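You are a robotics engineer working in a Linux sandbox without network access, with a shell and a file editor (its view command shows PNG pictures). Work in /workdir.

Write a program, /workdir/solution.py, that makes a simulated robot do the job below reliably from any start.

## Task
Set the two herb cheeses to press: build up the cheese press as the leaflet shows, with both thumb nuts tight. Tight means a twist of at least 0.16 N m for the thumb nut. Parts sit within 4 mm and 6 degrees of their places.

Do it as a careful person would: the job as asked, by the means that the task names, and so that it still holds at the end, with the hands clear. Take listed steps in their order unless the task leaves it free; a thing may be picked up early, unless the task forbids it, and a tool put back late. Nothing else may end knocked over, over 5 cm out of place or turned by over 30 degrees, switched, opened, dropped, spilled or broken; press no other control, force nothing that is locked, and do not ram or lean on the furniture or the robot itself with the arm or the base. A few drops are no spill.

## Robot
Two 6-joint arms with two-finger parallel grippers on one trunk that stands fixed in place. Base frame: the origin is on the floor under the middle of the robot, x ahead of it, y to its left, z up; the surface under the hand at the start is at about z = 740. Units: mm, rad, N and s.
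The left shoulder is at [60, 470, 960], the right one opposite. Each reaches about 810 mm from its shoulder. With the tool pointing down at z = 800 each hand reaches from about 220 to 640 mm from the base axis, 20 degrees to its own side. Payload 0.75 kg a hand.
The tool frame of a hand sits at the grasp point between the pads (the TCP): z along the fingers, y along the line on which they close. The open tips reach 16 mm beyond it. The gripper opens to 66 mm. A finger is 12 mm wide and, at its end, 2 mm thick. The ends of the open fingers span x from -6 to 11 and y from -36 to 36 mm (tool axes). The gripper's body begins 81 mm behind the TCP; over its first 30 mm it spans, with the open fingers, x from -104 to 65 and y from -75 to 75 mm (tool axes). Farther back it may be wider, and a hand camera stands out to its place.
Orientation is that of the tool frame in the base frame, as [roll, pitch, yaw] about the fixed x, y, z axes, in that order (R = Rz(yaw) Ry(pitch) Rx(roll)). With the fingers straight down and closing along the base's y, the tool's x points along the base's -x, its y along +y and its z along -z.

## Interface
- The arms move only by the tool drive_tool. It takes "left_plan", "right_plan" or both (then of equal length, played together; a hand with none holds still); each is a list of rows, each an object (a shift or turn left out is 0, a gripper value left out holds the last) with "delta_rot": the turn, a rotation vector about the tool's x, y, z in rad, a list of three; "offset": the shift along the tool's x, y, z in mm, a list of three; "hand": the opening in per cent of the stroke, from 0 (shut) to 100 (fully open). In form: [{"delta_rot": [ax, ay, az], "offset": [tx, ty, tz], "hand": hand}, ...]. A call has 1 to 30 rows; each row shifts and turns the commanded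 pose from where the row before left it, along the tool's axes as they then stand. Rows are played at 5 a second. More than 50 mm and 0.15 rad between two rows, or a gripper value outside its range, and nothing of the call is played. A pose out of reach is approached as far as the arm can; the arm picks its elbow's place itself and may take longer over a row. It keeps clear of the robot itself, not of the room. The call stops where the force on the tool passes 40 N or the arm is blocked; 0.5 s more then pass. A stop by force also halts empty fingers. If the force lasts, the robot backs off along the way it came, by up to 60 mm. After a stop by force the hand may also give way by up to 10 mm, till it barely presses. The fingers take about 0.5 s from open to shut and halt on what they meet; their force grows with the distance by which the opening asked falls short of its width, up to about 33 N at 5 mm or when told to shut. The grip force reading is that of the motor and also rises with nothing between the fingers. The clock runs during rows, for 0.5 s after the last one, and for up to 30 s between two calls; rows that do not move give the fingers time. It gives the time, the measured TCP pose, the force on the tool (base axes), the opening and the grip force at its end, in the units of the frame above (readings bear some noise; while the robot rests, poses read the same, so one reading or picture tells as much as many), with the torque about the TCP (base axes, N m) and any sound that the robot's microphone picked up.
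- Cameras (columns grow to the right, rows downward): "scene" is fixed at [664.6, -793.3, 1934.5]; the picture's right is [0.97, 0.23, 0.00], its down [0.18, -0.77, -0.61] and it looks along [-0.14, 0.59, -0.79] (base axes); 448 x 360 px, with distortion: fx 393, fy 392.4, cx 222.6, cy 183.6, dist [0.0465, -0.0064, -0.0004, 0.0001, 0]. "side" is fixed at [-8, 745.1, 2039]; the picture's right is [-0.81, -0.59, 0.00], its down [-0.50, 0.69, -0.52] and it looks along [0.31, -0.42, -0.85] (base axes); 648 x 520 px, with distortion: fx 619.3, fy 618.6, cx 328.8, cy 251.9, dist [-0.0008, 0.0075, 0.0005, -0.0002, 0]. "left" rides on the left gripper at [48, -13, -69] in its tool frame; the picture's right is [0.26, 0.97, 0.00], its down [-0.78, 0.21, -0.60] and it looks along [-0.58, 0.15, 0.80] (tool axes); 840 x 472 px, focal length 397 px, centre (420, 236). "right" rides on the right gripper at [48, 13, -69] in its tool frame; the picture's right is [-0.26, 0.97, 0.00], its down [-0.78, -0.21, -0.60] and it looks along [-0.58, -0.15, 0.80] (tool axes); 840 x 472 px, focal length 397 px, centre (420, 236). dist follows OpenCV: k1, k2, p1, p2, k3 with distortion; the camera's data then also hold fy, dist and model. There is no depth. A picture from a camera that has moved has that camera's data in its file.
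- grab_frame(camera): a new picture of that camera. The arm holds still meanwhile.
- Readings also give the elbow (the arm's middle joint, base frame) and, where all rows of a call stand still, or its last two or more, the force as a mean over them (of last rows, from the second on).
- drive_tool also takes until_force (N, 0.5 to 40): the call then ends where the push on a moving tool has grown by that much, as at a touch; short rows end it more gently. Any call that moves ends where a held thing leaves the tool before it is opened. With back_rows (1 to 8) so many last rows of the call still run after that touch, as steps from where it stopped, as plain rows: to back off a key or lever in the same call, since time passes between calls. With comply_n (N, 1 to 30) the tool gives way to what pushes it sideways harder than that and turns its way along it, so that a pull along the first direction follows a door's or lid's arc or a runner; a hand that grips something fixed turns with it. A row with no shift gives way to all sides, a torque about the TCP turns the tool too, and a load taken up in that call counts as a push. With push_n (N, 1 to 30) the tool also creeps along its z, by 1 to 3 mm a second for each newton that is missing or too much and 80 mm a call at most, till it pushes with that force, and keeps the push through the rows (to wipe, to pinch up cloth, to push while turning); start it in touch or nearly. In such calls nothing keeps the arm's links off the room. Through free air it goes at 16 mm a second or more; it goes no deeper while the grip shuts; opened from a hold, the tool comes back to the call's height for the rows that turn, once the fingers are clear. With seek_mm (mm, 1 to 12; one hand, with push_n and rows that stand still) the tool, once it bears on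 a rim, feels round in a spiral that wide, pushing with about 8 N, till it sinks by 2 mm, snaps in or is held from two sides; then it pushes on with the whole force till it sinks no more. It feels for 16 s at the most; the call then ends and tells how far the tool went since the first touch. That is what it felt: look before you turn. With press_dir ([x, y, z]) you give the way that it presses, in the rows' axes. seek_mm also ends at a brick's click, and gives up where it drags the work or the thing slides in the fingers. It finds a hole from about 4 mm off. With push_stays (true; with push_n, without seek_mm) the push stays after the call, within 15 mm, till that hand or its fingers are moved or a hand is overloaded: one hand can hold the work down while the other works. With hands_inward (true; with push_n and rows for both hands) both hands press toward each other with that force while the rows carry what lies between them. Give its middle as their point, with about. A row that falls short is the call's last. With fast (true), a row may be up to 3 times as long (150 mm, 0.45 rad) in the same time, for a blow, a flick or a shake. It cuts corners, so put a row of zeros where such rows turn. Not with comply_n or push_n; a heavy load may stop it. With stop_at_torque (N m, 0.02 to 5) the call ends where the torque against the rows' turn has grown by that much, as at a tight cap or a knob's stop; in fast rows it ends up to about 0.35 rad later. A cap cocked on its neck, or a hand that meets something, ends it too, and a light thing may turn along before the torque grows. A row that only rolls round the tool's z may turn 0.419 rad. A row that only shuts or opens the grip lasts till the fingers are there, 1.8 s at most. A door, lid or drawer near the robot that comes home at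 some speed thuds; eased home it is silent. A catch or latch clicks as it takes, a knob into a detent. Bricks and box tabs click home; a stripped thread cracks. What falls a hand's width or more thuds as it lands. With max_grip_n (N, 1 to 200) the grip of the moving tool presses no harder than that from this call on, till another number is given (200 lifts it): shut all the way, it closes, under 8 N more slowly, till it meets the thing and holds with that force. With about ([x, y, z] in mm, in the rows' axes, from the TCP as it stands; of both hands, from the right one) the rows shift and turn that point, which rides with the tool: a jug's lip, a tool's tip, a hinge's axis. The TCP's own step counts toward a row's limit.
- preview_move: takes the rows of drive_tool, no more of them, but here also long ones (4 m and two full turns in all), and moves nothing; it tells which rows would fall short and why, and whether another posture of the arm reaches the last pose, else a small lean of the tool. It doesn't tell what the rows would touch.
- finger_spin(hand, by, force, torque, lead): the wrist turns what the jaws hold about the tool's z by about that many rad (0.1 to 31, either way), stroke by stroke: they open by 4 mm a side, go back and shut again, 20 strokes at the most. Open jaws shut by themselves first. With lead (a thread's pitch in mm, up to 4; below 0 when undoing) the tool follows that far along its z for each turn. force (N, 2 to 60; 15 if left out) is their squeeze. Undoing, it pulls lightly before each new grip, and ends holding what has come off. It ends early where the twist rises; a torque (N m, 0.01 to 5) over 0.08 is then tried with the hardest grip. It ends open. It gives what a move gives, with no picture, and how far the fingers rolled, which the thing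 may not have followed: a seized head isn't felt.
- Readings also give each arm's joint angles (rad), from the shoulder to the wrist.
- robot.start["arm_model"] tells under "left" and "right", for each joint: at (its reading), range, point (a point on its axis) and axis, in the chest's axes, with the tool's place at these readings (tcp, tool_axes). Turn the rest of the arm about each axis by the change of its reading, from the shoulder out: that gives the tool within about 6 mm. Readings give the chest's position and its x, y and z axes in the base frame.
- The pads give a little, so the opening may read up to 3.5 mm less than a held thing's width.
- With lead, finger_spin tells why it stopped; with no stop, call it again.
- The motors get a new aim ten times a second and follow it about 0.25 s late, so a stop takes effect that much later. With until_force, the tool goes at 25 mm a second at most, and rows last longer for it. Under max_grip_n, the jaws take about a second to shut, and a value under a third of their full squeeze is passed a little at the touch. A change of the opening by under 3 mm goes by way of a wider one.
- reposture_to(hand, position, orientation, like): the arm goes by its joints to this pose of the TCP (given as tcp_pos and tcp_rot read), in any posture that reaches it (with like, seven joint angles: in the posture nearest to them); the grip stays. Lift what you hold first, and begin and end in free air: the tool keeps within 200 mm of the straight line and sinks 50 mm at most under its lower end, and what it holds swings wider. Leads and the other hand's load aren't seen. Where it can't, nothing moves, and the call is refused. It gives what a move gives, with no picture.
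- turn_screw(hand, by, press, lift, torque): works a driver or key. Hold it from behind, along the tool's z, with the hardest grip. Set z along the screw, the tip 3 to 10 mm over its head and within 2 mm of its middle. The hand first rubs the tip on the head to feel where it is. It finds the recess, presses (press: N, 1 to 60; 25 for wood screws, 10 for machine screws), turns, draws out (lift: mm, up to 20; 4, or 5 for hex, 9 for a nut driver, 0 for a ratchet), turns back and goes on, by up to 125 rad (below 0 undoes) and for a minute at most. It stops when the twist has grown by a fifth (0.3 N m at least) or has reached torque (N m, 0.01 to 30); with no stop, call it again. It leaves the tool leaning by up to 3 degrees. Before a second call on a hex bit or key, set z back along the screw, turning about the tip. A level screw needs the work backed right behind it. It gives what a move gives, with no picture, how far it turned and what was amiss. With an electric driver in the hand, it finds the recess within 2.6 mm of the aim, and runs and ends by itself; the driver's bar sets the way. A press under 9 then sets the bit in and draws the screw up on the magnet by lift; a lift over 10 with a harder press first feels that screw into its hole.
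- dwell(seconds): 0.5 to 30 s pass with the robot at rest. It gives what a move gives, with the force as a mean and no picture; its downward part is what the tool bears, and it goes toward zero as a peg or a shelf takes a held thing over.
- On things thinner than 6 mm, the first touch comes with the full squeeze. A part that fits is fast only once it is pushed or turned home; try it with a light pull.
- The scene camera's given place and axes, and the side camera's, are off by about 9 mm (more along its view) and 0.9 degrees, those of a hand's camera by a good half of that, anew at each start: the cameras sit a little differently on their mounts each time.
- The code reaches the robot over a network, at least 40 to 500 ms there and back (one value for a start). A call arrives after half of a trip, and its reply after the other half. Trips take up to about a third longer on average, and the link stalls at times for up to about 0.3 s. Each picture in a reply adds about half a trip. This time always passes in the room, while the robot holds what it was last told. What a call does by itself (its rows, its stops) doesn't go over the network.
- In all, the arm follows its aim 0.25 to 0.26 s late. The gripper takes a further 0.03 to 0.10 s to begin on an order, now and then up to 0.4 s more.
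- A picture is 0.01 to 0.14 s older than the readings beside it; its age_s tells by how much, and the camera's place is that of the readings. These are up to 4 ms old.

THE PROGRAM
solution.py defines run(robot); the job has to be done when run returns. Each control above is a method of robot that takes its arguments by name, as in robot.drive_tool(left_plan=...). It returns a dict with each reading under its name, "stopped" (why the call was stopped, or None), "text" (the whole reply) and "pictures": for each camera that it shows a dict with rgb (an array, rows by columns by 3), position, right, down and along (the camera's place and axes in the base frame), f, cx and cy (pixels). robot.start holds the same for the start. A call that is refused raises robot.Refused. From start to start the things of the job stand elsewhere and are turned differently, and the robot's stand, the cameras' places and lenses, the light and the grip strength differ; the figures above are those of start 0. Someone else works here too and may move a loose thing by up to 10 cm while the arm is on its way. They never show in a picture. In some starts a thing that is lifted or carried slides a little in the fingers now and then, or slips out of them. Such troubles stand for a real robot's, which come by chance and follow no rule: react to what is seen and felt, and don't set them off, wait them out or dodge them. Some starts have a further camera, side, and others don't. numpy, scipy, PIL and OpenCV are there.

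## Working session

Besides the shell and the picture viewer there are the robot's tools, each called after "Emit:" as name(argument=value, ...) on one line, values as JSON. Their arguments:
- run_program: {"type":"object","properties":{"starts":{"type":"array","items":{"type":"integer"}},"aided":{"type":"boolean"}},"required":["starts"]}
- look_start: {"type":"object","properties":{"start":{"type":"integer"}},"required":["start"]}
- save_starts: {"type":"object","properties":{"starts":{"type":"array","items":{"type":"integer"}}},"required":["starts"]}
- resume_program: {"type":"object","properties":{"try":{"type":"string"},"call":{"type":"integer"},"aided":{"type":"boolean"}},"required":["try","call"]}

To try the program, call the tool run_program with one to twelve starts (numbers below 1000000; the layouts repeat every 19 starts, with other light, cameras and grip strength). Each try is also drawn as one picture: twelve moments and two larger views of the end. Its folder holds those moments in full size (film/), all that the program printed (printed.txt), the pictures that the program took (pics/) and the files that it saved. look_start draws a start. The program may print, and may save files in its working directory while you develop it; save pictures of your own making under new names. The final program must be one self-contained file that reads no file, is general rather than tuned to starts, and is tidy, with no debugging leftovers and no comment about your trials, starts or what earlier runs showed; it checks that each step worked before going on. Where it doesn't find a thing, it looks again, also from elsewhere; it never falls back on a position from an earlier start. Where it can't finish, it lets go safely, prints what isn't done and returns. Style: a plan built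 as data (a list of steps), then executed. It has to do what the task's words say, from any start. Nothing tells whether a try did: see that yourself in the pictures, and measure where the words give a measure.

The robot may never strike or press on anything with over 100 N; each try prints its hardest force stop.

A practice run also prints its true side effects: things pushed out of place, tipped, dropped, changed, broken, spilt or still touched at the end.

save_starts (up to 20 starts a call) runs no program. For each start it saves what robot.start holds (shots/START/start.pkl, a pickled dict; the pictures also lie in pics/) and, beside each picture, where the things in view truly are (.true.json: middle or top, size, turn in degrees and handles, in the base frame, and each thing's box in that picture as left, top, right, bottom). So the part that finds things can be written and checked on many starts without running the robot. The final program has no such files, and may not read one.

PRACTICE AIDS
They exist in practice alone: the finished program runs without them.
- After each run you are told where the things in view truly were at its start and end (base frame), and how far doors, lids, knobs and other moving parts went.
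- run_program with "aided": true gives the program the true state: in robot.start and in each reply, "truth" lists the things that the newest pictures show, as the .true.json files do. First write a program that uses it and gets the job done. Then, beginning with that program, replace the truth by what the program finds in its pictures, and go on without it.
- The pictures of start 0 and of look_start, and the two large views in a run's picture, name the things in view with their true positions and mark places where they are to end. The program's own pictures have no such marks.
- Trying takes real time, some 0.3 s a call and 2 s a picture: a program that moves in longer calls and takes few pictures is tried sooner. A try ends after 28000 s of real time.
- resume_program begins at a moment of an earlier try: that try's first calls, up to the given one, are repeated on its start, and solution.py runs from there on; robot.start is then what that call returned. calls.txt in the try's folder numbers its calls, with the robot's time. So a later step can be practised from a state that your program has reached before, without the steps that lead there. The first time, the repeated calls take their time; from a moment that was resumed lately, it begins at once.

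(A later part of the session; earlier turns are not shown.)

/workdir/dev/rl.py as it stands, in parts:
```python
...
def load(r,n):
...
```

```bash
cd /workdir/dev; sed -n 297,353p src/g_job.py; cat src/e_planning.py
```

```text
              press=pooled([part.sighting for part in self.parts.values()]))  #dbg

    def stance(self, arm, thing, pose, hover, model):
        """The easiest pose of the tool that gives the held part this pose, preferably like the model; or None."""
        tools = pose @ symmetries(thing.kind, pose) @ inv(thing.local)
        cost, number = easiest(arm, tools, hover, gape(arm.transfer.grip.width), self.terrain(),
                               3 * norm((tools - model)[:, :3, :3], axis=(1, 2)))
        return tools[number] if cost < np.inf else None

    def jostle(self, part):
        """Allow for a part of the press, and those under it, having been pushed about within their play."""
        self.world.doubt(part, JOSTLED * (2.5 if part.kind == "grid" else 1))
        if part.parent and part.parent.parent:
            self.jostle(part.parent)

    def bring(self, arm, thing, support, seat, model, entry, slack, beyond):
        """Lower the held part into its seat, a function that gives its pose as it is known at the time.
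        The tool keeps the heading of the model pose."""
        def tool_pose():
            return turned_like(thing.kind, seat(), model @ thing.local) @ inv(thing.local)

        def turned():
            return norm(turn_of(inv(model) @ tool_pose())) > 8 * DEG

        for leeway in np.clip(entry / 2, 3, (6, 9, 12, 12)):
            if turned() and (model := self.stance(arm, thing, seat(), entry + 35, model)) is None:
                raise Setback(f"the {thing.kind} has turned too far in the fingers")
            self.travel(arm, rise(entry + 35) @ tool_pose())
            self.check_hold(arm, thing, 1)
            if turned():
                continue
            if not self.press_seen():
                raise Setback("the press is not where it was")
            if thing.sighting.share > 0.2 and thing.sighting.sharp < 0.3:
                raise Setback(f"the {thing.kind} is not held as planned")
            probes = apply(thing.local, thing.prisms[0].rim[::8] * 0.85)
            arm.lower(rise(entry + 9) @ tool_pose(), probes, 0, 2)
            self.check_hold(arm, thing, 0.3)
            short = arm.lower(tool_pose(), probes, entry + 5, slack, beyond, feel=True)
            self.jostle(support)
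            self.check_hold(arm, thing, 0.4)
            for _ in range(2):
                if leeway < short < entry - 6 and not turned():
                    arm.lift(6)
                    short = arm.lower(tool_pose(), probes, short + 3, slack, beyond, feel=True)
                    self.check_hold(arm, thing, 0.4)
            trace("placed", short=short, error=(inv(seat()) @ thing.pose())[:3, 3], tilt=tilt_of(thing.pose()) / DEG)  #dbg
            if engaged(thing, seat(), leeway):
                return arm.relax()
            arm.lift(15)
            self.world.doubt(self.parts["base"], 3 * JOSTLED)
        raise Setback(f"the {thing.kind} does not go into its place")

    def let_go(self, arm, thing, rest, parent):
        """Open the fingers and draw back; the part is taken to come to rest in the given pose."""
        arm.open_to(roomy_gape(arm.transfer.grip.width, arm.pose(), self.terrain()))
        self.world.put(thing, rest, SEATED, parent)


# ---------------------------------------------------------------------------- room to move

CELL, MAP_CORNER, MAP_SHAPE = 2.0, np.array([0.0, -900.0]), (480, 900)
FINGERTIP = np.array([3.0, 0.0, 13.0])  # the point that the fingertips pinch
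HAND_PIECES = [corners((-24, 22), (-75, 75), (-81, -111)), corners((20, 65), (-32, 32), (-58, -95)),
               corners((-104, -20), (-24, 24), (-98, -135)), corners((-40, 45), (-50, 50), (-111, -225))]


def skin(points, spacing):
    """Points all over the convex hull of the given ones."""
    faces = []
    for a, b, c in points[ConvexHull(points).simplices]:
        count = int(max(norm(b - a), norm(c - a), norm(c - b)) / spacing) + 1
        i, j = np.triu_indices(count + 1)
        faces.append(a + np.outer(i, b - a) / count + np.outer(count - j, c - a) / count)
    faces = np.vstack(faces)
    return np.vstack([points, faces[np.unique(np.rint(faces / spacing), axis=0, return_index=True)[1]]])


@functools.lru_cache(None)
def hand_skin(opening):
    return np.vstack([skin(piece, 4) for piece in finger_pieces(opening)] + [skin(piece, 7) for piece in HAND_PIECES])


def forearm_skin(arm, pose):
    """Points on the underside of the forearm when the tool has this pose."""
    elbow, wrist = (at[:3, 3] for at in joint_frames(arm.side, arm.joints_for(pose))[2:4])
    breadth = np.outer(np.linspace(-45, 45, 12), unit(cross(wrist - elbow, UP))) - 45 * UP
    return (np.linspace(elbow, wrist, 36)[:, None] + breadth).reshape(-1, 3)


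def cells_of(points):
    cells = np.rint((points[..., :2] - MAP_CORNER) / CELL).astype(np.int32)
    return np.clip(cells, 0, np.subtract(MAP_SHAPE, 1))


def disc(radius):
    return cv2.getStructuringElement(cv2.MORPH_ELLIPSE, (2 * round(radius / CELL) + 1,) * 2)


class Clutter:
    """Where the bare table has been seen, and where something that is no part, such as the leaflet."""
    SPOTS = corners(*(corner + CELL * np.arange(0, size, 2) for corner, size in zip(MAP_CORNER, MAP_SHAPE)), (TABLE,))

    def __init__(self):
        self.bare, self.foreign = np.zeros((2, len(self.SPOTS)), bool)

    def add(self, world, camera, picture):
        labels, free = world.unexplained(camera, picture, world.things)
        local = apply(inv(camera), self.SPOTS)
        near = np.flatnonzero((local[:, 2] > 30) & (norm(local, axis=1) < 900))
        pixels = pixels_of(local[near])
        self.bare[near] |= lookup(labels, pixels) == LABEL["table"]
        self.foreign[near] |= lookup(free & (labels != LABEL["unseen"]), pixels)
        unknown = np.flatnonzero(self.foreign & ~self.bare)
        for thing in world.things:
            if thing.parent is None and thing.seen():
                spots = unknown[norm(self.SPOTS[unknown] - thing.pose()[:3, 3], axis=1) < thing.prisms[0].radius + 30]
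                self.foreign[spots] = thing.prisms[0].distance(apply(inv(thing.pose()), self.SPOTS[spots])) > 15

    def as_map(self, flags):
        return flags.reshape(MAP_SHAPE[0] // 2, -1).repeat(2, 0).repeat(2, 1).astype(np.uint8)

    def heights(self):
        """A small unknown patch counts as a stray part, a large one as the leaflet, which leans back."""
        unknown = cv2.morphologyEx(self.as_map(self.foreign & ~self.bare), cv2.MORPH_OPEN, disc(8))
        unknown[:cells_of(WORK_AREA[0] + 40)[0]] = unknown[:, self.as_map(self.bare).sum(0) * CELL < 200] = 0
        _, patches, stats, _ = cv2.connectedComponentsWithStats(unknown)
        large = stats[:, cv2.CC_STAT_AREA] * CELL ** 2 > 9000
        slope = np.minimum(20 + 2.6 * CELL * np.cumsum(unknown, 0), 270)
        heights = (unknown * np.where(large[patches], slope, 50)).astype(np.float32)
        heights[:cells_of(WORK_AREA[0] - 10)[0]] = 110  # the slab that carries the arms
        return heights


class Terrain:
    """The height of everything on the table, grown by several margins."""
    MARGINS = (2, 4, 6, 10, 16, 24)

    def __init__(self, things, heights):
        for thing in things:
            pose = thing.pose()
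            for prism in thing.prisms:
                layer, outline = np.zeros_like(heights), apply(pose, prism.vertices)
                cv2.fillConvexPoly(layer, cv2.convexHull(cells_of(outline)[:, ::-1].copy()), outline[:, 2].max() - TABLE)
                if prism.cavity and tilt_of(pose) < 10 * DEG:
                    floor = apply(pose, prism.cavity.rim + UP * prism.cavity.low)
                    cv2.fillPoly(layer, [cells_of(floor)[:, ::-1].copy()], floor[:, 2].max() - TABLE)
                np.maximum(heights, layer, out=heights)
        self.taken = heights > 0
        self.grown = np.stack([TABLE + cv2.dilate(np.where(self.taken, heights + margin, np.float32(-3)), disc(margin))
                               for margin in self.MARGINS], -1)

    def shortfalls(self, points):
        """For each margin, how far the points would have to rise to keep it."""
        rows, columns = cells_of(points).T
        return (self.grown[rows, columns] - points[:, 2:]).max(0)

    def clearance(self, points):
        return max((margin for margin, lack in zip(self.MARGINS, self.shortfalls(points)) if lack <= 0), default=0)


# ---------------------------------------------------------------------------- choosing grasps and ways

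LONGEST_REACH = 600.0  # from the shoulder to the wrist
JOINT_RANGES = np.array([[-2.0, -1.5, 0.3, -2.6, 0.15, -2.95], [2.0, 1.205, 2.8, 2.6, 2.1, 2.95]])
TILTS = np.array([0, 12, -12, 22, -22, 31, -31, 38, -38, 44, -44, 49, -49, 54, -54]) * DEG

# A grip: the pinched point in the part's frame, the heading at which the jaws close across it,
# the width between the jaws, a cost, and whether it comes from the side, for a part that has fallen over.
Grip = namedtuple("Grip", "point heading width cost lying", defaults=(0, False))


def sidewise(height, width):
    return [Grip((0, 0, height), heading, width, 0, True) for heading in (0, np.pi)]


def endwise(raised, length):
    return [Grip((-raised, 0, length / 2), heading, length, 6, True) for heading in (-np.pi / 2, np.pi / 2)]


GRIPS = {
    "tray": [Grip((0, 43.5, 10), heading, 3) for heading in (0, np.pi)]
    + [Grip((83.5, 0, 10), heading, 3, 6) for heading in (-np.pi / 2, np.pi / 2)],
    "grid": [Grip((0, 0, height), heading, width, cost + extra) for height, cost in ((19, 0), (26, 3))
             for heading, width, extra in ((np.pi / 2, 8, 0), (0, 30, 3))],
    "mould": [Grip((0, 0, 39), 0, 60), Grip((0, 0, 48), 0, 60, 3), *sidewise(39, 60), *endwise(17, 60)],
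    "cheese": [Grip((0, 0, 33), 0, 51), Grip((0, 0, 38), 0, 51, 3), *sidewise(32, 51), *endwise(6, 46)],
    "follower": [Grip((0, 0, 23), 0, 26), Grip((0, 0, 31), 0, 26, 3), *sidewise(25, 26)],
    "bar": [Grip((along, 0, 6), 0, 32, (along / 20) ** 2) for along in range(-100, 101, 20)],
    "spring": [Grip((0, 0, 14), 0, 17.4), Grip((0, 0, 25), 0, 17.4, 3), *sidewise(20, 17.4), *endwise(0, 36)],
    "washer": [Grip((0, 0, 0), 0, 24)],
    "nut": [Grip((0, 0, 10), 0, 31), *sidewise(11, 31), *endwise(4, 18)],
}
# Turns in degrees by which the hand may come askew to a far part, which yields as the jaws shut.
SQUARE = (0, 0, 0)
SLANTS = {"grid": [(0, 0, turn) for turn in (-20, -10, 10, 20)],
          "bar": [(roll, 0, turn) for roll in (-16, -9, 9, 16) for turn in (-12, 0, 12)]}

PICK_HOVER = 55.0
STROKE_STEP = 7.5 * DEG
KNOB, PAD = np.array([0, 0, 12.0]), np.array([1.5, 0, 12])  # the points of nut and tool that meet for turning

Way = namedtuple("Way", "arm grip tilt")
# A hold at some pose: the turn that is applied to the symmetric part, and the hand's slant.
Hold = namedtuple("Hold", "cost turn slant")
# A transfer: the tool's pose on the part as it lies, and on the part once that is held; the part's pose at the end.
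Transfer = namedtuple("Transfer", "cost arm grip tilt slant approach grasp goal")


def pointing(heading, tilt):
    """The tool's turn with its fingers down, tilted towards the heading; its camera is at the rear."""
    return spin(heading) @ frame(turn=(0, np.pi - tilt, 0))


@functools.lru_cache(None)
def grasp_of(grip, tilt, slant=SQUARE):
    """The tool's pose in the part's frame, with the fingertips just above the part's underside at least."""
    if grip.lying:
        return frame(grip.point, (0, -np.pi / 2, 0)) @ pointing(grip.heading, tilt) @ frame(-FINGERTIP)
    grasp = frame(grip.point, np.radians(slant)) @ pointing(grip.heading, tilt) @ frame(-FINGERTIP)
    lowest = apply(grasp, np.vstack(finger_pieces(grip.width)))[:, 2].min()
    return rise(max(0.0, (0.0 if slant[0] else 1.2) - lowest)) @ grasp


def gape(width):
    """The opening with which the fingers come down around a part and leave it."""
    return min(66, round(width) + 12)


def symmetries(kind, pose):
    """The turns that leave a part looking the same; if it lies on its side, those that keep the jaws level."""
    if abs(pose[2, 2]) > 0.7:
        count = KINDS[kind].turns or 48
        return np.array([spin(2 * np.pi * number / count) for number in range(count)])
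    flips = [about(KINDS[kind].prisms[0].middle, (0, angle, 0)) for angle in (0, np.pi)[:1 + (kind in REVERSIBLE)]]
    return np.array([spin(bearing(-pose[2])) @ flip @ spin(angle) for flip in flips for angle in (0, np.pi)])


def roomy_gape(width, pose, terrain):
    """As wide an opening as the things around leave room for; a hand that leans to one jaw keeps it narrow."""
    wider = [min(66, gape(width) + more) for more in (16, 8) if abs(pose[2, 1]) < 0.1]
    return next((opening for opening in wider if terrain.clearance(apply(pose, hand_skin(opening))) >= 6), gape(width))


def within_reach(arm, pose, extra=-2):
    """The pose, drawn in towards the shoulder as far as need be."""
    wrist = arm.wrist(pose)
    excess = norm(wrist[:2]) - np.sqrt(max((LONGEST_REACH + extra) ** 2 - wrist[2] ** 2, 0))
    return frame(-max(excess, 0) * unit(wrist * (1, 1, 0))) @ pose


def strain(arm, poses):
    """How awkward these poses are for the arm; infinite where they are out of its range."""
    joints = arm.joints_for(poses)
    stretch = norm(arm.wrist(poses), axis=-1)
    allowed = ((joints > JOINT_RANGES[0]) & (joints < JOINT_RANGES[1])).all(-1) & (stretch < LONGEST_REACH)
    near_limits = np.maximum([(stretch - 560) / 18, (joints[..., 1] - 1.1) / 0.04, (0.4 - joints[..., 4]) / 0.1], 0)
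    return np.where(allowed, (near_limits ** 2).sum(0) + joints ** 2 @ (0, 0, 0, 2, 0, 0.05), np.inf)


def crowding(arm, pose, opening, terrain):
    """How close the arm comes to things at this pose and on its way down to it; infinite if it touches."""
    points = apply(pose, hand_skin(opening))
    clearance = min(terrain.clearance(points), points[hand_skin(opening)[:, 2] < -30, 2].min() - TABLE - 4)
    if clearance >= 2:
        clearance = min(clearance, 0.6 * terrain.clearance(forearm_skin(arm, pose)))
    for lifted in (rise(height) @ pose for height in (70, 130, 190)):
        if clearance >= 2 and norm(arm.wrist(lifted)) > LONGEST_REACH:
            clearance = min(clearance, terrain.clearance(apply(within_reach(arm, lifted), hand_skin(opening))))
    return 16 / clearance if clearance >= 2 else np.inf


def ways_for(arms, kind, fallen=False):
    return [Way(*way) for way in itertools.product(arms, GRIPS[kind], TILTS) if fallen or not way[1].lying]


def easiest(arm, tools, hover, opening, terrain, costs=0):
    """The cost and the number of the easiest of some tool poses, each reached from above."""
    strains = costs + strain(arm, np.vstack([tools, rise(hover) @ tools])).reshape(2, -1).max(0)
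    strains += 0.5 * (np.arccos(np.clip(-tools[:, 2, 2], -1, 1)) / (20 * DEG)) ** 2
    strains[(tools[:, 2, :3] @ np.vstack(HAND_PIECES).T).min(1) + tools[:, 2, 3] < TABLE] = np.inf
    best = (np.inf, 0)
    for number in np.argsort(strains):
        if strains[number] + 1 >= best[0]:
            break
        best = min(best, (strains[number] + crowding(arm, tools[number], opening, terrain), number))
    return best


def holds(ways, kind, pose, hover, terrain, slants=()):
    """The easiest hold for each way in which a part can be held at this pose."""
    rim = KINDS[kind].prisms[0].rim + 4 * UP
    choices = list(itertools.product(symmetries(kind, pose), [SQUARE] + [
        slant for slant in slants if terrain.clearance(apply(pose @ spin(slant[2] * DEG), rim))]))
    found = {}
    for way in ways:
        tools = np.array([pose @ turn @ grasp_of(way.grip, way.tilt, slant) for turn, slant in choices])
        cost, number = easiest(way.arm, tools, hover, gape(way.grip.width), terrain,
                               norm([slant for _, slant in choices], axis=1) * 0.8)
        if cost < np.inf:
            found[way] = Hold(cost, *choices[number])
    return found


def drawbacks(way):
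    """The cost of a way to hold a part: of the grip, and of having the part on the camera's blind side."""
    aside = inv(grasp_of(way.grip, way.tilt))[1, 3] * np.sign(MOUNTS[way.arm.side][1, 3])
    return way.grip.cost + 5 * (aside > 20)


def transfer_between(starts, ends, goal):
    """The easiest transfer, given the holds at its start and at its end; None if they share no way."""
    transfers = [Transfer(start.cost + ends[way].cost + drawbacks(way), *way, start.slant,
                          start.turn @ grasp_of(way.grip, way.tilt, start.slant), grasp_of(way.grip, way.tilt),
                          goal @ ends[way].turn)
                 for way, start in starts.items() if way in ends]
    return min(transfers, key=lambda transfer: transfer.cost, default=None)


def longest_stroke(arms, pose, terrain):
    """The arm that can turn a nut at this pose the farthest in one go, and the tool's poses on the nut."""
    count, strokes = round(2 * np.pi / STROKE_STEP), []
    for arm, tilt in itertools.product(arms, TILTS):
        grasps = np.array([frame(KNOB) @ pointing(-number * STROKE_STEP, tilt) @ frame(-PAD) for number in range(count)])
        tools = pose @ grasps
        usable = np.isfinite(strain(arm, tools)) & np.isfinite(strain(arm, rise(-12) @ tools))
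        usable &= np.r_[abs(np.diff(arm.joints_for(tools), axis=0)).max(1) < 0.5, True]
        for number in np.flatnonzero(usable):
            usable[number] = crowding(arm, rise(-12) @ tools[number], 50, terrain) < 3
        order = np.roll(np.arange(count), -usable.argmin())
        run = max(np.split(order, np.flatnonzero(~usable[order])), key=len)[1:]
        strokes.append((len(run) * np.cos(tilt) ** 2, len(strokes), arm, grasps[run]))
    return max(strokes)[2:]


def free_places(kind, fallen, terrain, clutter, near):
    """Poses in which a part can stand clear of everything else, the nearest to a point first; after
    these, for a fallen part, the poses in which it can lie."""
    room = cv2.morphologyEx(clutter.as_map(clutter.bare), cv2.MORPH_CLOSE, disc(30)) & ~terrain.taken
    room = cv2.distanceTransform(room, cv2.DIST_L2, 5) * CELL
    spots = corners(np.arange(260, 640, 30), np.arange(-600, 601, 30), (0,))
    for fall in (0, FALLS[kind][0]) if fallen else (0,):
        rest, places = at_rest(kind, fall), []
        footprint = np.vstack([apply(rest, KINDS[kind].prisms[0].vertices) * share for share in (1, 0.5, 0)])
        for spot, heading in itertools.product(spots, range(12 if fall else 6 if KINDS[kind].turns else 1)):
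            pose = frame(spot, (0, 0, heading * np.pi / 6))
            space = room[tuple(cells_of(apply(pose, footprint)).T)].min()
            if space > 14:
                places.append((norm(spot[:2] - near[:2]) - 4 * min(space, 45), len(places), pose @ rest))
        yield from (pose for _, _, pose in sorted(places))


def vantages(arms, spot, distance, terrain, last=None, slope=0.0):
    """Arms and tool poses from which the hand camera sees a spot, each from another side than the last.
    The slope is the wanted angle between the view and the vertical."""
    options = []
    for arm, heading, tilt in itertools.product(arms, np.arange(16) * np.pi / 8, np.radians([-25, -10, 5, 20, 35])):
        camera = pointing(heading, tilt) @ arm.mount
        ray = unit(rays_of(camera, np.array([[CENTRE[0], 125]]))[0])
        pose = frame(spot - distance * ray - camera[:3, 3]) @ pointing(heading, tilt)
        cost = strain(arm, pose) + ((np.arccos(-ray[2]) - slope) / (25 * DEG)) ** 2
        if cost < 12 and terrain.clearance(np.vstack([apply(pose, hand_skin(66)), forearm_skin(arm, pose)])) > 20:
            options.append([cost, arm, pose])
    pose = last and last.pose()
    while options:
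        for option in options if last else ():
            option[0] += 3 * (option[1] is not last) + 8 * max(0, option[2][:3, 1] @ pose[:3, 1])
        _, last, pose = options.pop(int(np.argmin([option[0] for option in options])))
        yield last, pose


def route(arm, goal, terrain, load):
    """Tool poses that lead to the goal: straight up, across as low as is safe, and straight down.
    The load is a set of points that ride with the tool."""
    start, end = arm.joints, arm.joints_for(goal)
    count = 2 + int(max(abs(end - start) / (0.05, 0.06, 0.08, 0.12, 0.1, 0.13)))
    poses = [arm.pose_at(joints) for joints in np.linspace(start, end, count)]
    body = np.vstack([hand_skin(66), hand_skin(20), load])

    def lifted(pose, level):
        return within_reach(arm, rise(level - pose[2, 3]) @ pose)

    levels = np.array([pose[2, 3] for pose in poses])
    for _ in range(3):
        for number, pose in enumerate(lifted(*pair) for pair in zip(poses, levels)):
            points = np.vstack([apply(pose, body), forearm_skin(arm, pose)])
            levels[number] += max(0, terrain.shortfalls(points)[-1] + 12, TABLE + 90 - points[:, 2].min())
        levels = np.minimum(np.maximum.accumulate(levels), np.maximum.accumulate(levels[::-1])[::-1])
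        levels = np.maximum(levels, np.maximum(np.r_[levels[1:], 0], np.r_[0, levels[:-1]]) - 10)

    def leg(pose, level):
        return [lifted(pose, height) for height in np.linspace(pose[2, 3], level, 2 + int(abs(level - pose[2, 3]) / 30))]

    across = [lifted(*pair) for pair in zip(poses, levels)]
    return leg(poses[0], levels[0]) + across[:1] + across + across[-1:] + leg(goal, levels[-1])[:0:-1] + [goal]
```

```bash
cd /workdir/dev; cat src/b_shapes.py
```

```text
# ---------------------------------------------------------------------------- shapes

def oblong(length, width, radius, centre=(0, 0)):
    """Points around a rectangle with round corners, anticlockwise."""
    count = int(np.clip(radius, 4, 16))
    arcs = []
    for quarter, signs in enumerate([(1, 1), (-1, 1), (-1, -1), (1, -1)]):
        angles = (quarter + (np.arange(count) + 0.5) / count) * np.pi / 2
        middle = np.multiply(signs, (length / 2 - radius, width / 2 - radius)) + centre
        arcs.append(middle + radius * np.c_[np.cos(angles), np.sin(angles)])
    points = []
    for arc, following in zip(arcs, arcs[1:] + arcs[:1]):
        side = np.linspace(arc[-1], following[0], 2 + int(norm(following[0] - arc[-1]) / 4))
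        points += [arc, side[1:-1]]
    return np.pad(np.vstack(points), ((0, 0), (0, 1)))


def circle(radius, centre=(0, 0), lobe=0.0):
    """Points around a circle, or around a knob with eight lobes of that height."""
    angles = np.linspace(0, 2 * np.pi, 64 if radius > 7 else 32, endpoint=False)
    radii = radius + lobe * np.cos(8 * angles)
    return np.c_[centre[0] + radii * np.cos(angles), centre[1] + radii * np.sin(angles), 0 * angles]


def normals_of(rim):
    ahead = unit(np.roll(rim, -1, 0) - rim)
    return cross(unit(ahead + np.roll(ahead, 1, 0)), UP)


# Roles of edges: a bore is darker than its rim, a lit face is brighter than its surround, and a backed
# edge has its own colour behind it.
FAINT, BORE, LIT, BACKED, OUTER = range(5)


class Prism:
    """A body with upright sides. Bores show as rims in its top; a floor makes the bore a cavity."""
    SIDES = np.vstack([circle(1.0)[::2], UP, -UP])

    def __init__(self, rim, low, high, bevel=0.5, bores=(), floor=None, role=None):
        self.rim, self.low, self.high, self.bevel, self.role = rim, low, high, bevel, role
        self.normals = normals_of(rim)
        self.convex_normals = normals_of(cv2.blur(np.tile(rim, (3, 1)), (1, 9))[len(rim):2 * len(rim)])
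        self.bores = [(bore + UP * high, normals_of(bore)) for bore in bores]
        self.cavity = None if floor is None else Prism(bores[0], floor, high + 1)
        self.vertices = np.vstack([rim + UP * low, rim + UP * high])
        self.extent = (self.vertices @ self.SIDES.T).max(0)
        self.middle = self.vertices.mean(0)
        self.radius = norm(self.vertices - self.middle, axis=1).max()

    def distance(self, points):
        """How far the points lie outside of the body, at least."""
        return (points @ self.SIDES.T - self.extent).max(-1)

    def edges(self, eye):
        """Points of the outline seen from the eye, their outward normals, and which are not bores."""
        facing = ((eye - self.rim) * self.convex_normals).sum(1) > 0
        core, along = self.rim - self.bevel * self.normals, cross(UP, self.normals)
        low, high = self.low + self.bevel, self.high - self.bevel
        pieces = []
        for height, sign, in_view in ((low, -1, eye[2] < low), (high, 1, eye[2] > high)):
            shown = facing != in_view
            pieces.append((core[shown] + UP * height, along[shown], self.normals[shown] + sign * UP))
        heights = np.arange(low + 1, high, 2.0)[:, None] * UP
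        for i in np.flatnonzero(facing != np.roll(facing, 1)):
            pieces.append((core[i] + heights, UP + 0 * heights, self.normals[i] + 0 * heights))
        outer = sum(len(piece[0]) for piece in pieces)
        if eye[2] > self.high + 10:
            pieces += [(bore, cross(UP, normals), normals) for bore, normals in self.bores]
        points, along, outward = (np.vstack(column) for column in zip(*pieces))
        normals = unit(cross(along, points - eye))
        normals *= np.where((normals * outward).sum(1) < 0, -1, 1)[:, None]
        points[:outer] += self.bevel * normals[:outer]
        return points, normals, np.arange(len(points)) < outer

    def hides(self, eye, points):
        rays = points - eye
        hidden = norm(cross(unit(rays), self.middle - eye), axis=1) < self.radius
        if hidden.any():
            rays = rays[hidden]
            slopes = rays @ self.SIDES.T + 1e-9
            meets = (self.extent - 0.3 - self.SIDES @ eye) / slopes
            enter = np.where(slopes < 0, meets, 0).max(1)
            blocked = enter < np.where(slopes > 0, meets, 1).min(1).clip(max=1)
            if self.cavity:
                blocked &= np.maximum(self.cavity.distance(eye + rays * enter[:, None]),
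                                      self.cavity.distance(eye + rays)) > 0.5
            hidden[hidden] = blocked
        return hidden


ROD_X, ROD_TOP = 105.0, 181.0
RING_X = 43.0
SIDES_OF_PRESS = (-1, 1)

# Each kind has its origin under its middle. `turns` is the order of its symmetry, 0 if round.
Kind = namedtuple("Kind", "count colour turns prisms")
KINDS = {
    "base": Kind(1, "pale", 2, [Prism(oblong(250, 120, 12), 9.8, 13, 1.6)] + [
        Prism(circle(4, (side * ROD_X, 0)), 18, ROD_TOP, 1.8, role=FAINT) for side in SIDES_OF_PRESS]),
    "tray": Kind(1, "pale", 2, [Prism(oblong(170, 90, 8), 0, 22, 1.2, [oblong(164, 84, 5)], floor=4)]),
    "grid": Kind(1, "blue", 2, [Prism(oblong(160, 80, 10), 0, 4.5, 0.8), Prism(oblong(8, 30, 2), 4, 34, 1.2)] + [
        Prism(circle(35, (side * RING_X, 0)), 4, 11, role=FAINT) for side in SIDES_OF_PRESS]),
    "mould": Kind(2, "pale", 0, [Prism(circle(30), 0, 60, 0.2, [circle(27)], floor=3)]),
    "cheese": Kind(2, "pale", 0, [Prism(circle(25.5), 0, 46, 4)]),
    "follower": Kind(2, "tan", 0, [Prism(circle(26), 0, 12, 1.5), Prism(circle(13), 12, 40, 1.5)]),
    "bar": Kind(1, "tan", 2, [
        Prism(oblong(244, 32, 1), 0, 16, 0.8, [circle(5, (side * ROD_X, 0)) for side in SIDES_OF_PRESS])]),
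    "spring": Kind(2, "blue", 0, [Prism(circle(8.7), 0, 36, 1.5)]),
    "washer": Kind(2, "tan", 0, [Prism(circle(12), 0, 6, 0.5, [circle(5)])]),
    "nut": Kind(2, "red", 0, [Prism(circle(15.2, lobe=0.75), 6, 18, 0.3, [circle(4.1)]), Prism(circle(11), 0, 6, 0.3)]),
    "slate": Kind(1, "dark", 2, [Prism(oblong(160, 75, 10), 0, 8, 0.8)]),
}
SUNK_CHEESE = [Prism(circle(22.3), 44, 46, 0.3, role=LIT)]  # in its mould, only the flat of its top is lit
FINISHED_PRESS = [Prism(oblong(244, 32, 1), 0, 128)] + [
    Prism(circle(16, (side * ROD_X, 0)), 0, 196) for side in SIDES_OF_PRESS]

# The angles in degrees by which a round part may come to rest tipped over, and the parts with like ends.
FALLS = {"mould": (90, 180), "cheese": (90,), "follower": (115,), "spring": (90,), "nut": (90, 180)}
REVERSIBLE = ("cheese", "spring")


def at_rest(kind, fall=0):
    """The pose of a part that lies on the table, tipped by an angle, with its middle over the origin."""
    prisms, turn = KINDS[kind].prisms, frame(turn=(0, fall * DEG, 0))
    lowest = min(apply(turn, prism.vertices)[:, 2].min() for prism in prisms) if fall else 0
    return frame((*-apply(turn, prisms[0].middle)[:2], TABLE - lowest)) @ turn


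def settled(kind, pose):
    """The pose in which a part comes to rest when it is let go just above the table."""
    fall = min((0, *FALLS.get(kind, ())), key=lambda fall: abs(fall * DEG - tilt_of(pose)))
    middle = apply(pose, KINDS[kind].prisms[0].middle)
    return frame(middle * (1, 1, 0), UP * bearing(pose[:2, 2 if fall % 180 else 0])) @ at_rest(kind, fall)


def tipped(pose):
    return tilt_of(pose) > 45 * DEG


def finger_pieces(opening):
    """The two fingers as convex sets of points in the tool frame."""
    tip = corners((-2, 7.8), (0, 2.2), (16.5,))
    waist = corners((-13.2, 14.2), (3, 15.7), (-15,))
    root = corners((-24, 20), (5, 28), (-45,))
    hub = np.vstack([corners((10, 16), (3, 30), (-28,)), corners((10, 22), (3, 55), (-40, -58))])
    pieces = [np.vstack([tip, waist]), np.vstack([waist, root]), hub]
    return [(piece + (0, opening / 2, 0)) * (1, sign, 1) for sign in (1, -1) for piece in pieces]
```

```bash
cd /workdir/runs; for s in 63 64 69; do echo "== $s"; cat 038_start$s/printed.txt | tail -25; grep -v -E " (lower|lift|held|hover|truth|guess|slide|stroke|wring) " 038_start$s/trace.txt | tail -40 | cut -c1-260; done
```

```text
== 63
Setback while trying to fit the tray: INJECTED drop of the tray
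Setback while trying to fit the tray: the fingers missed the tray
Setback while trying to fit the tray: the fingers missed the tray
Setback while trying to fit the tray: the fingers missed the tray
Setback while trying to fit the tray: the fingers missed the tray
Setback while trying to fit the tray: the fingers missed the tray
Not done: fit the tray; fit the grid; fit the first mould; fit the second mould; fit the first cheese; fit the second cheese; fit the first follower; fit the second follower; make room for the last parts; fit the bar; fit the first spring; fit the second spring; fit the first washer; fit the second washer; fit the first nut; fit the second nut; tighten the first nut; tighten the second nut
49 step name=fit the tray t=138.40 cpu=20.56 wall=139.33
49 plan arm=left cost=10.48 direct=True tilt=12.00 slant=(0 0 0) at=[353.30 206.71 740.23] lie=0.67
67 down short=-0.41
68 shut opening=2.10
71 SETBACK why=INJECTED drop of the tray
81 examined spot=[434.65 -13.35 750.00] found=None axis=None
93 examined spot=[370.22 13.92 751.00] found=[375.62 19.33 760.10] axis=[-0.13 0.02 0.99]
93 plan arm=right cost=3.91 direct=True tilt=0.00 slant=(0 0 0) at=[377.00 19.11 749.19] lie=7.31
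113 down short=17.47
115 SETBACK why=the fingers missed the tray
126 examined spot=[375.40 19.62 750.00] found=[376.54 20.40 760.00] axis=[-0.12 0.02 0.99]
126 plan arm=right cost=5.91 direct=True tilt=0.00 slant=(0 0 0) at=[377.88 20.15 749.08] lie=7.12
145 down short=17.24
147 SETBACK why=the fingers missed the tray
158 examined spot=[376.53 20.36 750.00] found=[377.62 22.12 759.89] axis=[-0.12 0.02 0.99]
158 plan arm=right cost=7.91 direct=True tilt=0.00 slant=(0 0 0) at=[378.95 21.85 748.97] lie=7.11
177 down short=17.59
179 SETBACK why=the fingers missed the tray
190 examined spot=[377.47 22.09 750.00] found=[378.77 23.54 759.85] axis=[-0.12 0.02 0.99]
190 plan arm=right cost=9.91 direct=True tilt=0.00 slant=(0 0 0) at=[380.13 23.28 748.94] lie=7.27
210 down short=17.13
212 SETBACK why=the fingers missed the tray
223 examined spot=[378.79 23.46 750.00] found=[378.92 23.62 759.79] axis=[-0.13 0.02 0.99]
223 plan arm=left cost=11.57 direct=True tilt=12.00 slant=(0 0 0) at=[380.30 23.35 748.88] lie=7.32
239 down short=18.29
241 SETBACK why=the fingers missed the tray
== 64
Setback while trying to fit the grid: the grid is not where it was
Setback while trying to fit the grid: INJECTED drop of the grid
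Setback while trying to fit the first cheese: the right arm stopped short (stopped in row 8 (right hand): the held thing left the tool; the commanded pose is now the measured one)
Setback while trying to fit the second spring: INJECTED drop of the spring
Setback while trying to fit the second spring: no arm can bring the spring to its place
Setback while trying to fit the second spring: no arm can bring the spring to its place
Setback while trying to fit the second spring: no arm can bring the spring to its place
Setback while trying to fit the second spring: no arm can bring the spring to its place
Setback while trying to fit the second spring: no arm can bring the spring to its place
Not done: fit the second spring; fit the first washer; fit the second washer; fit the first nut; fit the second nut; tighten the first nut; tighten the second nut
577 plan arm=right cost=4.38 direct=True tilt=12.00 slant=(0 0 0) at=[438.69 -506.78 740.10] lie=0.04
597 down short=-1.86
598 shut opening=24.40
613 placed short=-0.38 error=[-0.29 0.07 -0.27] tilt=0.60
625 seat sighting=(1.67 0.73 1.00 0.96 75.00) error=[0.96 -0.27 -0.12] home=[-42.99 -0.02 71.45]
625 step name=fit the second follower t=1093.30 cpu=168.90 wall=1189.83
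625 plan arm=right cost=7.79 direct=True tilt=38.00 slant=(0 0 0) at=[759.70 -440.86 740.24] lie=0.10
642 down short=-0.57
643 shut opening=24.30
661 placed short=-0.91 error=[1.76 -0.55 -0.57] tilt=1.24
679 seat sighting=(1.44 0.74 1.00 1.00 61.60) error=[0.84 -0.28 -0.22] home=[43.93 -0.36 71.56]
679 step name=make room for the last parts t=1160.70 cpu=174.84 wall=1246.57
679 step name=fit the bar t=1160.70 cpu=177.54 wall=1252.69
679 plan arm=right cost=8.25 direct=True tilt=-22.00 slant=(0 0 0) at=[617.15 -284.03 739.88] lie=0.26
698 down short=-0.56
699 shut opening=31.10
725 placed short=0.46 error=[-0.14 -0.43 0.52] tilt=0.33
732 seat sighting=(1.24 0.86 1.00 0.96 114.35) error=[-0.23 -0.40 0.16] home=[-0.23 -0.40 112.16]
732 step name=fit the first spring t=1236.90 cpu=184.32 wall=1323.64
732 plan arm=right cost=4.35 direct=True tilt=12.00 slant=(0 0 0) at=[405.77 -424.70 739.93] lie=0.04
752 down short=-0.97
753 shut opening=17.30
774 placed short=0.33 error=[0.48 -0.44 0.10] tilt=0.57
781 seat sighting=(1.89 0.76 0.99 0.99 33.20) error=[-0.44 0.76 0.17] home=[-105.44 0.76 128.17]
781 step name=fit the second spring t=1301.20 cpu=193.48 wall=1393.23
781 plan arm=right cost=9.16 direct=True tilt=38.00 slant=(0 0 0) at=[698.29 -321.45 739.98] lie=0.03
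800 down short=0.53
801 shut opening=16.80
803 SOUND l=heard: thud
804 SETBACK why=INJECTED drop of the spring
822 examined spot=[623.08 -99.67 750.00] found=[638.84 -191.36 749.17] axis=[0.97 0.25 0.00]
822 SETBACK why=no arm can bring the spring to its place
831 examined spot=[638.84 -191.36 750.00] found=[638.59 -191.62 749.04] axis=[0.97 0.26 0.00]
831 SETBACK why=no arm can bring the spring to its place
840 examined spot=[638.59 -191.62 750.00] found=[638.81 -191.86 749.06] axis=[0.96 0.26 0.00]
840 SETBACK why=no arm can bring the spring to its place
849 examined spot=[638.81 -191.86 750.00] found=[638.94 -191.50 749.07] axis=[-0.97 -0.26 0.00]
849 SETBACK why=no arm can bring the spring to its place
858 examined spot=[638.94 -191.50 750.00] found=[638.82 -191.54 749.16] axis=[0.97 0.26 0.00]
858 SETBACK why=no arm can bring the spring to its place
== 69
Setback while trying to fit the tray: INJECTED drop of the tray
Setback while trying to fit the first mould: INJECTED drop of the mould
Setback while trying to fit the second mould: INJECTED drop of the mould
Setback while trying to fit the second cheese: INJECTED drop of the cheese
Setback while trying to fit the second cheese: a cheese is nowhere to be seen
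Setback while trying to fit the second cheese: no arm can bring the cheese to its place
Setback while trying to fit the second cheese: no arm can bring the cheese to its place
Setback while trying to fit the second cheese: no arm can bring the cheese to its place
Setback while trying to fit the second cheese: no arm can bring the cheese to its place
Setback while trying to fit the second cheese: a cheese is nowhere to be seen
Setback while trying to fit the second cheese: a cheese is nowhere to be seen
Setback while trying to fit the second cheese: a cheese is nowhere to be seen
Setback while trying to fit the second cheese: a cheese is nowhere to be seen
Not done: fit the second cheese; fit the first follower; fit the second follower; make room for the last parts; fit the bar; fit the first spring; fit the second spring; fit the first washer; fit the second washer; fit the first nut; fit the second nut; tighten the first nut; tighten the second nut
511 SOUND l=heard: thud
512 SETBACK why=INJECTED drop of the cheese
521 examined spot=[555.99 -30.33 750.00] found=None axis=None
530 examined spot=[502.01 5.90 765.85] found=None axis=None
541 examined spot=[502.54 -74.98 845.00] found=None axis=None
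553 examined spot=[508.34 -174.65 765.50] found=None axis=None
564 examined spot=[507.49 57.45 765.50] found=None axis=None
620 SETBACK why=a cheese is nowhere to be seen
628 examined spot=[501.69 5.68 765.45] found=None axis=None
639 examined spot=[502.37 -75.39 845.00] found=None axis=None
649 examined spot=[504.28 51.54 763.00] found=None axis=None
666 examined spot=[506.99 -174.11 765.50] found=None axis=None
677 examined spot=[696.75 -12.55 765.50] found=[696.87 -12.51 765.84] axis=[-0.07 -1.00 0.01]
677 SETBACK why=no arm can bring the cheese to its place
685 examined spot=[696.87 -12.51 750.00] found=[696.84 -12.35 765.72] axis=[0.07 1.00 -0.00]
685 SETBACK why=no arm can bring the cheese to its place
693 examined spot=[696.84 -12.35 750.00] found=[696.64 -12.34 765.78] axis=[-0.07 -1.00 0.00]
693 SETBACK why=no arm can bring the cheese to its place
701 examined spot=[696.64 -12.34 750.00] found=[696.74 -12.37 765.72] axis=[-0.07 -1.00 0.00]
701 SETBACK why=no arm can bring the cheese to its place
709 examined spot=[696.74 -12.37 750.00] found=None axis=None
717 examined spot=[501.64 5.57 765.35] found=None axis=None
730 examined spot=[502.08 -74.72 845.00] found=None axis=None
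746 examined spot=[510.46 60.33 765.50] found=None axis=None
775 examined spot=[527.86 -165.22 800.50] found=None axis=None
804 SETBACK why=a cheese is nowhere to be seen
812 examined spot=[501.60 5.50 765.30] found=None axis=None
823 examined spot=[502.82 -74.75 844.00] found=None axis=None
833 examined spot=[508.95 52.97 763.00] found=None axis=None
850 examined spot=[510.71 -178.70 765.50] found=None axis=None
896 SETBACK why=a cheese is nowhere to be seen
904 examined spot=[501.58 5.47 765.27] found=None axis=None
915 examined spot=[502.48 -75.72 844.00] found=None axis=None
932 examined spot=[511.05 53.22 765.50] found=None axis=None
946 examined spot=[512.46 -175.30 765.50] found=None axis=None
992 SETBACK why=a cheese is nowhere to be seen
1000 examined spot=[501.56 5.44 765.24] found=None axis=None
1011 examined spot=[502.64 -74.88 844.00] found=None axis=None
1028 examined spot=[504.71 51.26 844.00] found=None axis=None
1069 SETBACK why=a cheese is nowhere to be seen
```

```bash
cd /workdir/dev; cat rl.py; cat t60.py; cat zz.py | head -60
```

```text
# replay a look offline: rl.py run call -> returns job, arm, picture
from dbg import *
import os
def rundir(r): return glob.glob('/workdir/runs/%03d_start*'%int(r))[0] if str(r).isdigit() else glob.glob('/workdir/runs/%s'%r)[0]
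def load(r,n):
    d=rundir(r);n=int(n)
    _,job=pickle.load(open(d+'/look_%04d.pkl'%n,'rb'))
    upgrade(job)
    side,q,op,tint,widest=job.dbg
    arm=[a for a in job.arms if a.side==side][0]
    rgb=cv2.imread(d+'/raw_%04d.png'%n)[...,::-1]
    pic=Picture(rgb,q,op,tint);pic.mask_fingers(arm.mount)
    return job,arm,pic,widest
sol.trace=lambda *a,**k:None
from rl import *
import sys,pickle
n,job=pickle.load(open(rundir(sys.argv[1])+'/ck_%04d.pkl'%int(sys.argv[2]),'rb'))
kind=sys.argv[3]
for t in job.world.loose(kind):
    print(t.pose()[:3,3])
    terrain=job.terrain(t)
    for way in ways_for(job.arms,kind):
        tools=np.array([t.pose()@s@grasp_of(way.grip,way.tilt) for s in symmetries(kind,t.pose())])
        st=strain(way.arm,np.vstack([tools,rise(PICK_HOVER)@tools])).reshape(2,-1).max(0)
        if np.isfinite(st).any():
            k=np.argsort(st)[:4]
            print(way.arm.side,way.grip.point,round(way.tilt/DEG),[(round(st[i],1),round(crowding(way.arm,tools[i],gape(way.grip.width),terrain),1)) for i in k], (tools[k[0],2,:3]@np.vstack(HAND_PIECES).T).min()+tools[k[0],2,3]-TABLE)
h=job.terrain().grown[...,0]-TABLE
cv2.imwrite('/workdir/view/a.png',np.clip(h*2+30*(h>0),0,255).astype(np.uint8)[::-1,::-1])
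for t in job.world.loose(kind):
    terrain=job.terrain(t)
    for arm in job.arms:
      for tilt in (49,54,58,62,-49,-54,-58):
        grip=GRIPS[kind][1]
        tools=np.array([t.pose()@spin(a*DEG)@grasp_of(grip,tilt*DEG) for a in range(0,360,5)])
        st=strain(arm,np.vstack([tools,rise(PICK_HOVER)@tools])).reshape(2,-1).max(0)
        for i in np.argsort(st)[:8]:
            if np.isfinite(st[i]):
                p=tools[i]
                print(arm.side,tilt,i*5,round(st[i],1),terrain.clearance(apply(p,hand_skin(63))),terrain.clearance(forearm_skin(arm,p)),[terrain.clearance(apply(within_reach(arm,rise(h)@p),hand_skin(63))) for h in (70,130,190)])
# zz.py run:call[:x0:y0:x1:y1] ... : raw above, overlay (found-sharp green, else magenta) below
from rl import *
import sys
def one(spec):
    a=spec.split(':');r,n=a[0],a[1]
    r=r if '_' in r else '032_start'+r
    job,arm,pic,w=load(r,n);job.world.observe(arm,pic,w)
    x0,y0,x1,y1=map(int,a[2:6]) if len(a)>2 else (190,0,650,380)
    sc=560/(x1-x0)
    raw=cv2.resize(cv2.imread(rundir(r)+'/raw_%04d.png'%int(n))[y0:y1,x0:x1],None,fx=sc,fy=sc,interpolation=cv2.INTER_CUBIC)
    im=raw.copy();cam=arm.camera();O=job.world.outlines(cam,pic)
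    job.world.measure(arm,pic,O,2);owners,roles,offsets,found,g,points=job.world.dbg
    for u,o,f in zip(pixels_of(apply(inv(cam),points)),offsets,found): cv2.circle(im,tuple(((u+.5-(x0,y0))*sc).astype(int).tolist()),1,(0,160,0) if f and abs(o)<1.3 else (255,0,255),-1)
    print(spec,[(t.kind,*np.round(t.sighting,2).tolist()) for t in O if t.sighting.share>.2])
    return np.vstack([raw,im])
ims=[one(s) for s in sys.argv[1:]]
H=max(i.shape[0] for i in ims)
cv2.imwrite('/workdir/view/a.png',np.hstack([np.pad(i,((0,H-i.shape[0]),(0,0),(0,0))) for i in ims]))
```

```bash
cd /workdir/dev; export OMP_NUM_THREADS=1; ls /workdir/runs/038_start63 | grep -E "raw" | tr '\n' ' '; echo; timeout 200 python zz.py 038_start63:93:100:0:740:400 038_start63:92:100:0:740:400 2>&1 | tail; python - <<'E'
import pickle,glob,numpy as np
for f in sorted(glob.glob('/workdir/runs/038_start63/tr_*.pkl'))[-3:]:
    for t in pickle.load(open(f,'rb')):
        if 'tray' in str(t.get('name')) or 'base' in str(t.get('name')) or 'press' in str(t.get('name')): print(f[-11:],t)
E
```

```text
raw_0008.png raw_0010.png raw_0012.png raw_0014.png raw_0016.png raw_0018.png raw_0021.png raw_0023.png raw_0026.png raw_0028.png raw_0030.png raw_0032.png raw_0034.png raw_0036.png raw_0039.png raw_0041.png raw_0044.png raw_0046.png raw_0049.png raw_0053.png raw_0059.png raw_0077.png raw_0079.png raw_0081.png raw_0083.png raw_0088.png raw_0090.png raw_0093.png raw_0099.png raw_0105.png raw_0121.png raw_0123.png raw_0126.png raw_0132.png raw_0138.png raw_0153.png raw_0155.png raw_0158.png raw_0164.png raw_0169.png raw_0185.png raw_0187.png raw_0190.png raw_0196.png raw_0201.png raw_0218.png raw_0220.png raw_0223.png raw_0226.png raw_0232.png 
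  File "/workdir/dev/zz.py", line 16, in <module>
    ims=[one(s) for s in sys.argv[1:]]
         ~~~^^^
  File "/workdir/dev/zz.py", line 7, in one
    job,arm,pic,w=load(r,n);job.world.observe(arm,pic,w)
                  ~~~~^^^^^
  File "/workdir/dev/rl.py", line 7, in load
    _,job=pickle.load(open(d+'/look_%04d.pkl'%n,'rb'))
                      ~~~~^^^^^^^^^^^^^^^^^^^^^^^^^^^
FileNotFoundError: [Errno 2] No such file or directory: '/workdir/runs/038_start63/look_0092.pkl'
tr_0223.pkl {'name': 'cheese press base', 'centre': [449.0, -55.0, 830.0], 'size': [250.0, 120.0, 181.0], 'yaw': -98.0, 'tilt': 0, 'foot_top_z': [740.0, 921.0]}
tr_0223.pkl {'name': 'whey tray', 'centre': [380.0, 23.0, 761.0], 'size': [170.0, 90.0, 22.0], 'yaw': -73.0, 'tilt': 172, 'foot_top_z': [740.0, 783.0]}
tr_0223.pkl {'name': 'pressing bar', 'centre': [560.0, -499.0, 748.0], 'size': [244.0, 32.0, 16.0], 'yaw': 91.0, 'tilt': 0, 'foot_top_z': [740.0, 756.0]}
tr_0223.pkl {'name': 'press spring', 'centre': [426.0, -499.0, 758.0], 'size': [18.0, 18.0, 36.0], 'yaw': -121.0, 'tilt': 0, 'foot_top_z': [740.0, 776.0]}
tr_0223.pkl {'name': 'press spring', 'centre': [355.0, -403.0, 758.0], 'size': [18.0, 18.0, 36.0], 'yaw': 72.0, 'tilt': 0, 'foot_top_z': [740.0, 776.0]}
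tr_0226.pkl {'name': 'cheese press base', 'centre': [449.0, -55.0, 830.0], 'size': [250.0, 120.0, 181.0], 'yaw': -98.0, 'tilt': 0, 'foot_top_z': [740.0, 921.0]}
tr_0226.pkl {'name': 'whey tray', 'centre': [380.0, 23.0, 761.0], 'size': [170.0, 90.0, 22.0], 'yaw': -73.0, 'tilt': 172, 'foot_top_z': [740.0, 783.0]}
tr_0226.pkl {'name': 'pressing bar', 'centre': [560.0, -499.0, 748.0], 'size': [244.0, 32.0, 16.0], 'yaw': 91.0, 'tilt': 0, 'foot_top_z': [740.0, 756.0]}
tr_0226.pkl {'name': 'press spring', 'centre': [426.0, -499.0, 758.0], 'size': [18.0, 18.0, 36.0], 'yaw': -121.0, 'tilt': 0, 'foot_top_z': [740.0, 776.0]}
tr_0226.pkl {'name': 'press spring', 'centre': [355.0, -403.0, 758.0], 'size': [18.0, 18.0, 36.0], 'yaw': 72.0, 'tilt': 0, 'foot_top_z': [740.0, 776.0]}
tr_0232.pkl {'name': 'cheese press base', 'centre': [449.0, -55.0, 830.0], 'size': [250.0, 120.0, 181.0], 'yaw': -98.0, 'tilt': 0, 'foot_top_z': [740.0, 921.0]}
tr_0232.pkl {'name': 'whey tray', 'centre': [380.0, 23.0, 761.0], 'size': [170.0, 90.0, 22.0], 'yaw': -73.0, 'tilt': 172, 'foot_top_z': [740.0, 783.0]}
tr_0232.pkl {'name': 'pressing bar', 'centre': [560.0, -499.0, 748.0], 'size': [244.0, 32.0, 16.0], 'yaw': 91.0, 'tilt': 0, 'foot_top_z': [740.0, 756.0]}
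tr_0232.pkl {'name': 'press spring', 'centre': [426.0, -499.0, 758.0], 'size': [18.0, 18.0, 36.0], 'yaw': -121.0, 'tilt': 0, 'foot_top_z': [740.0, 776.0]}
tr_0232.pkl {'name': 'press spring', 'centre': [355.0, -403.0, 758.0], 'size': [18.0, 18.0, 36.0], 'yaw': 72.0, 'tilt': 0, 'foot_top_z': [740.0, 776.0]}
```

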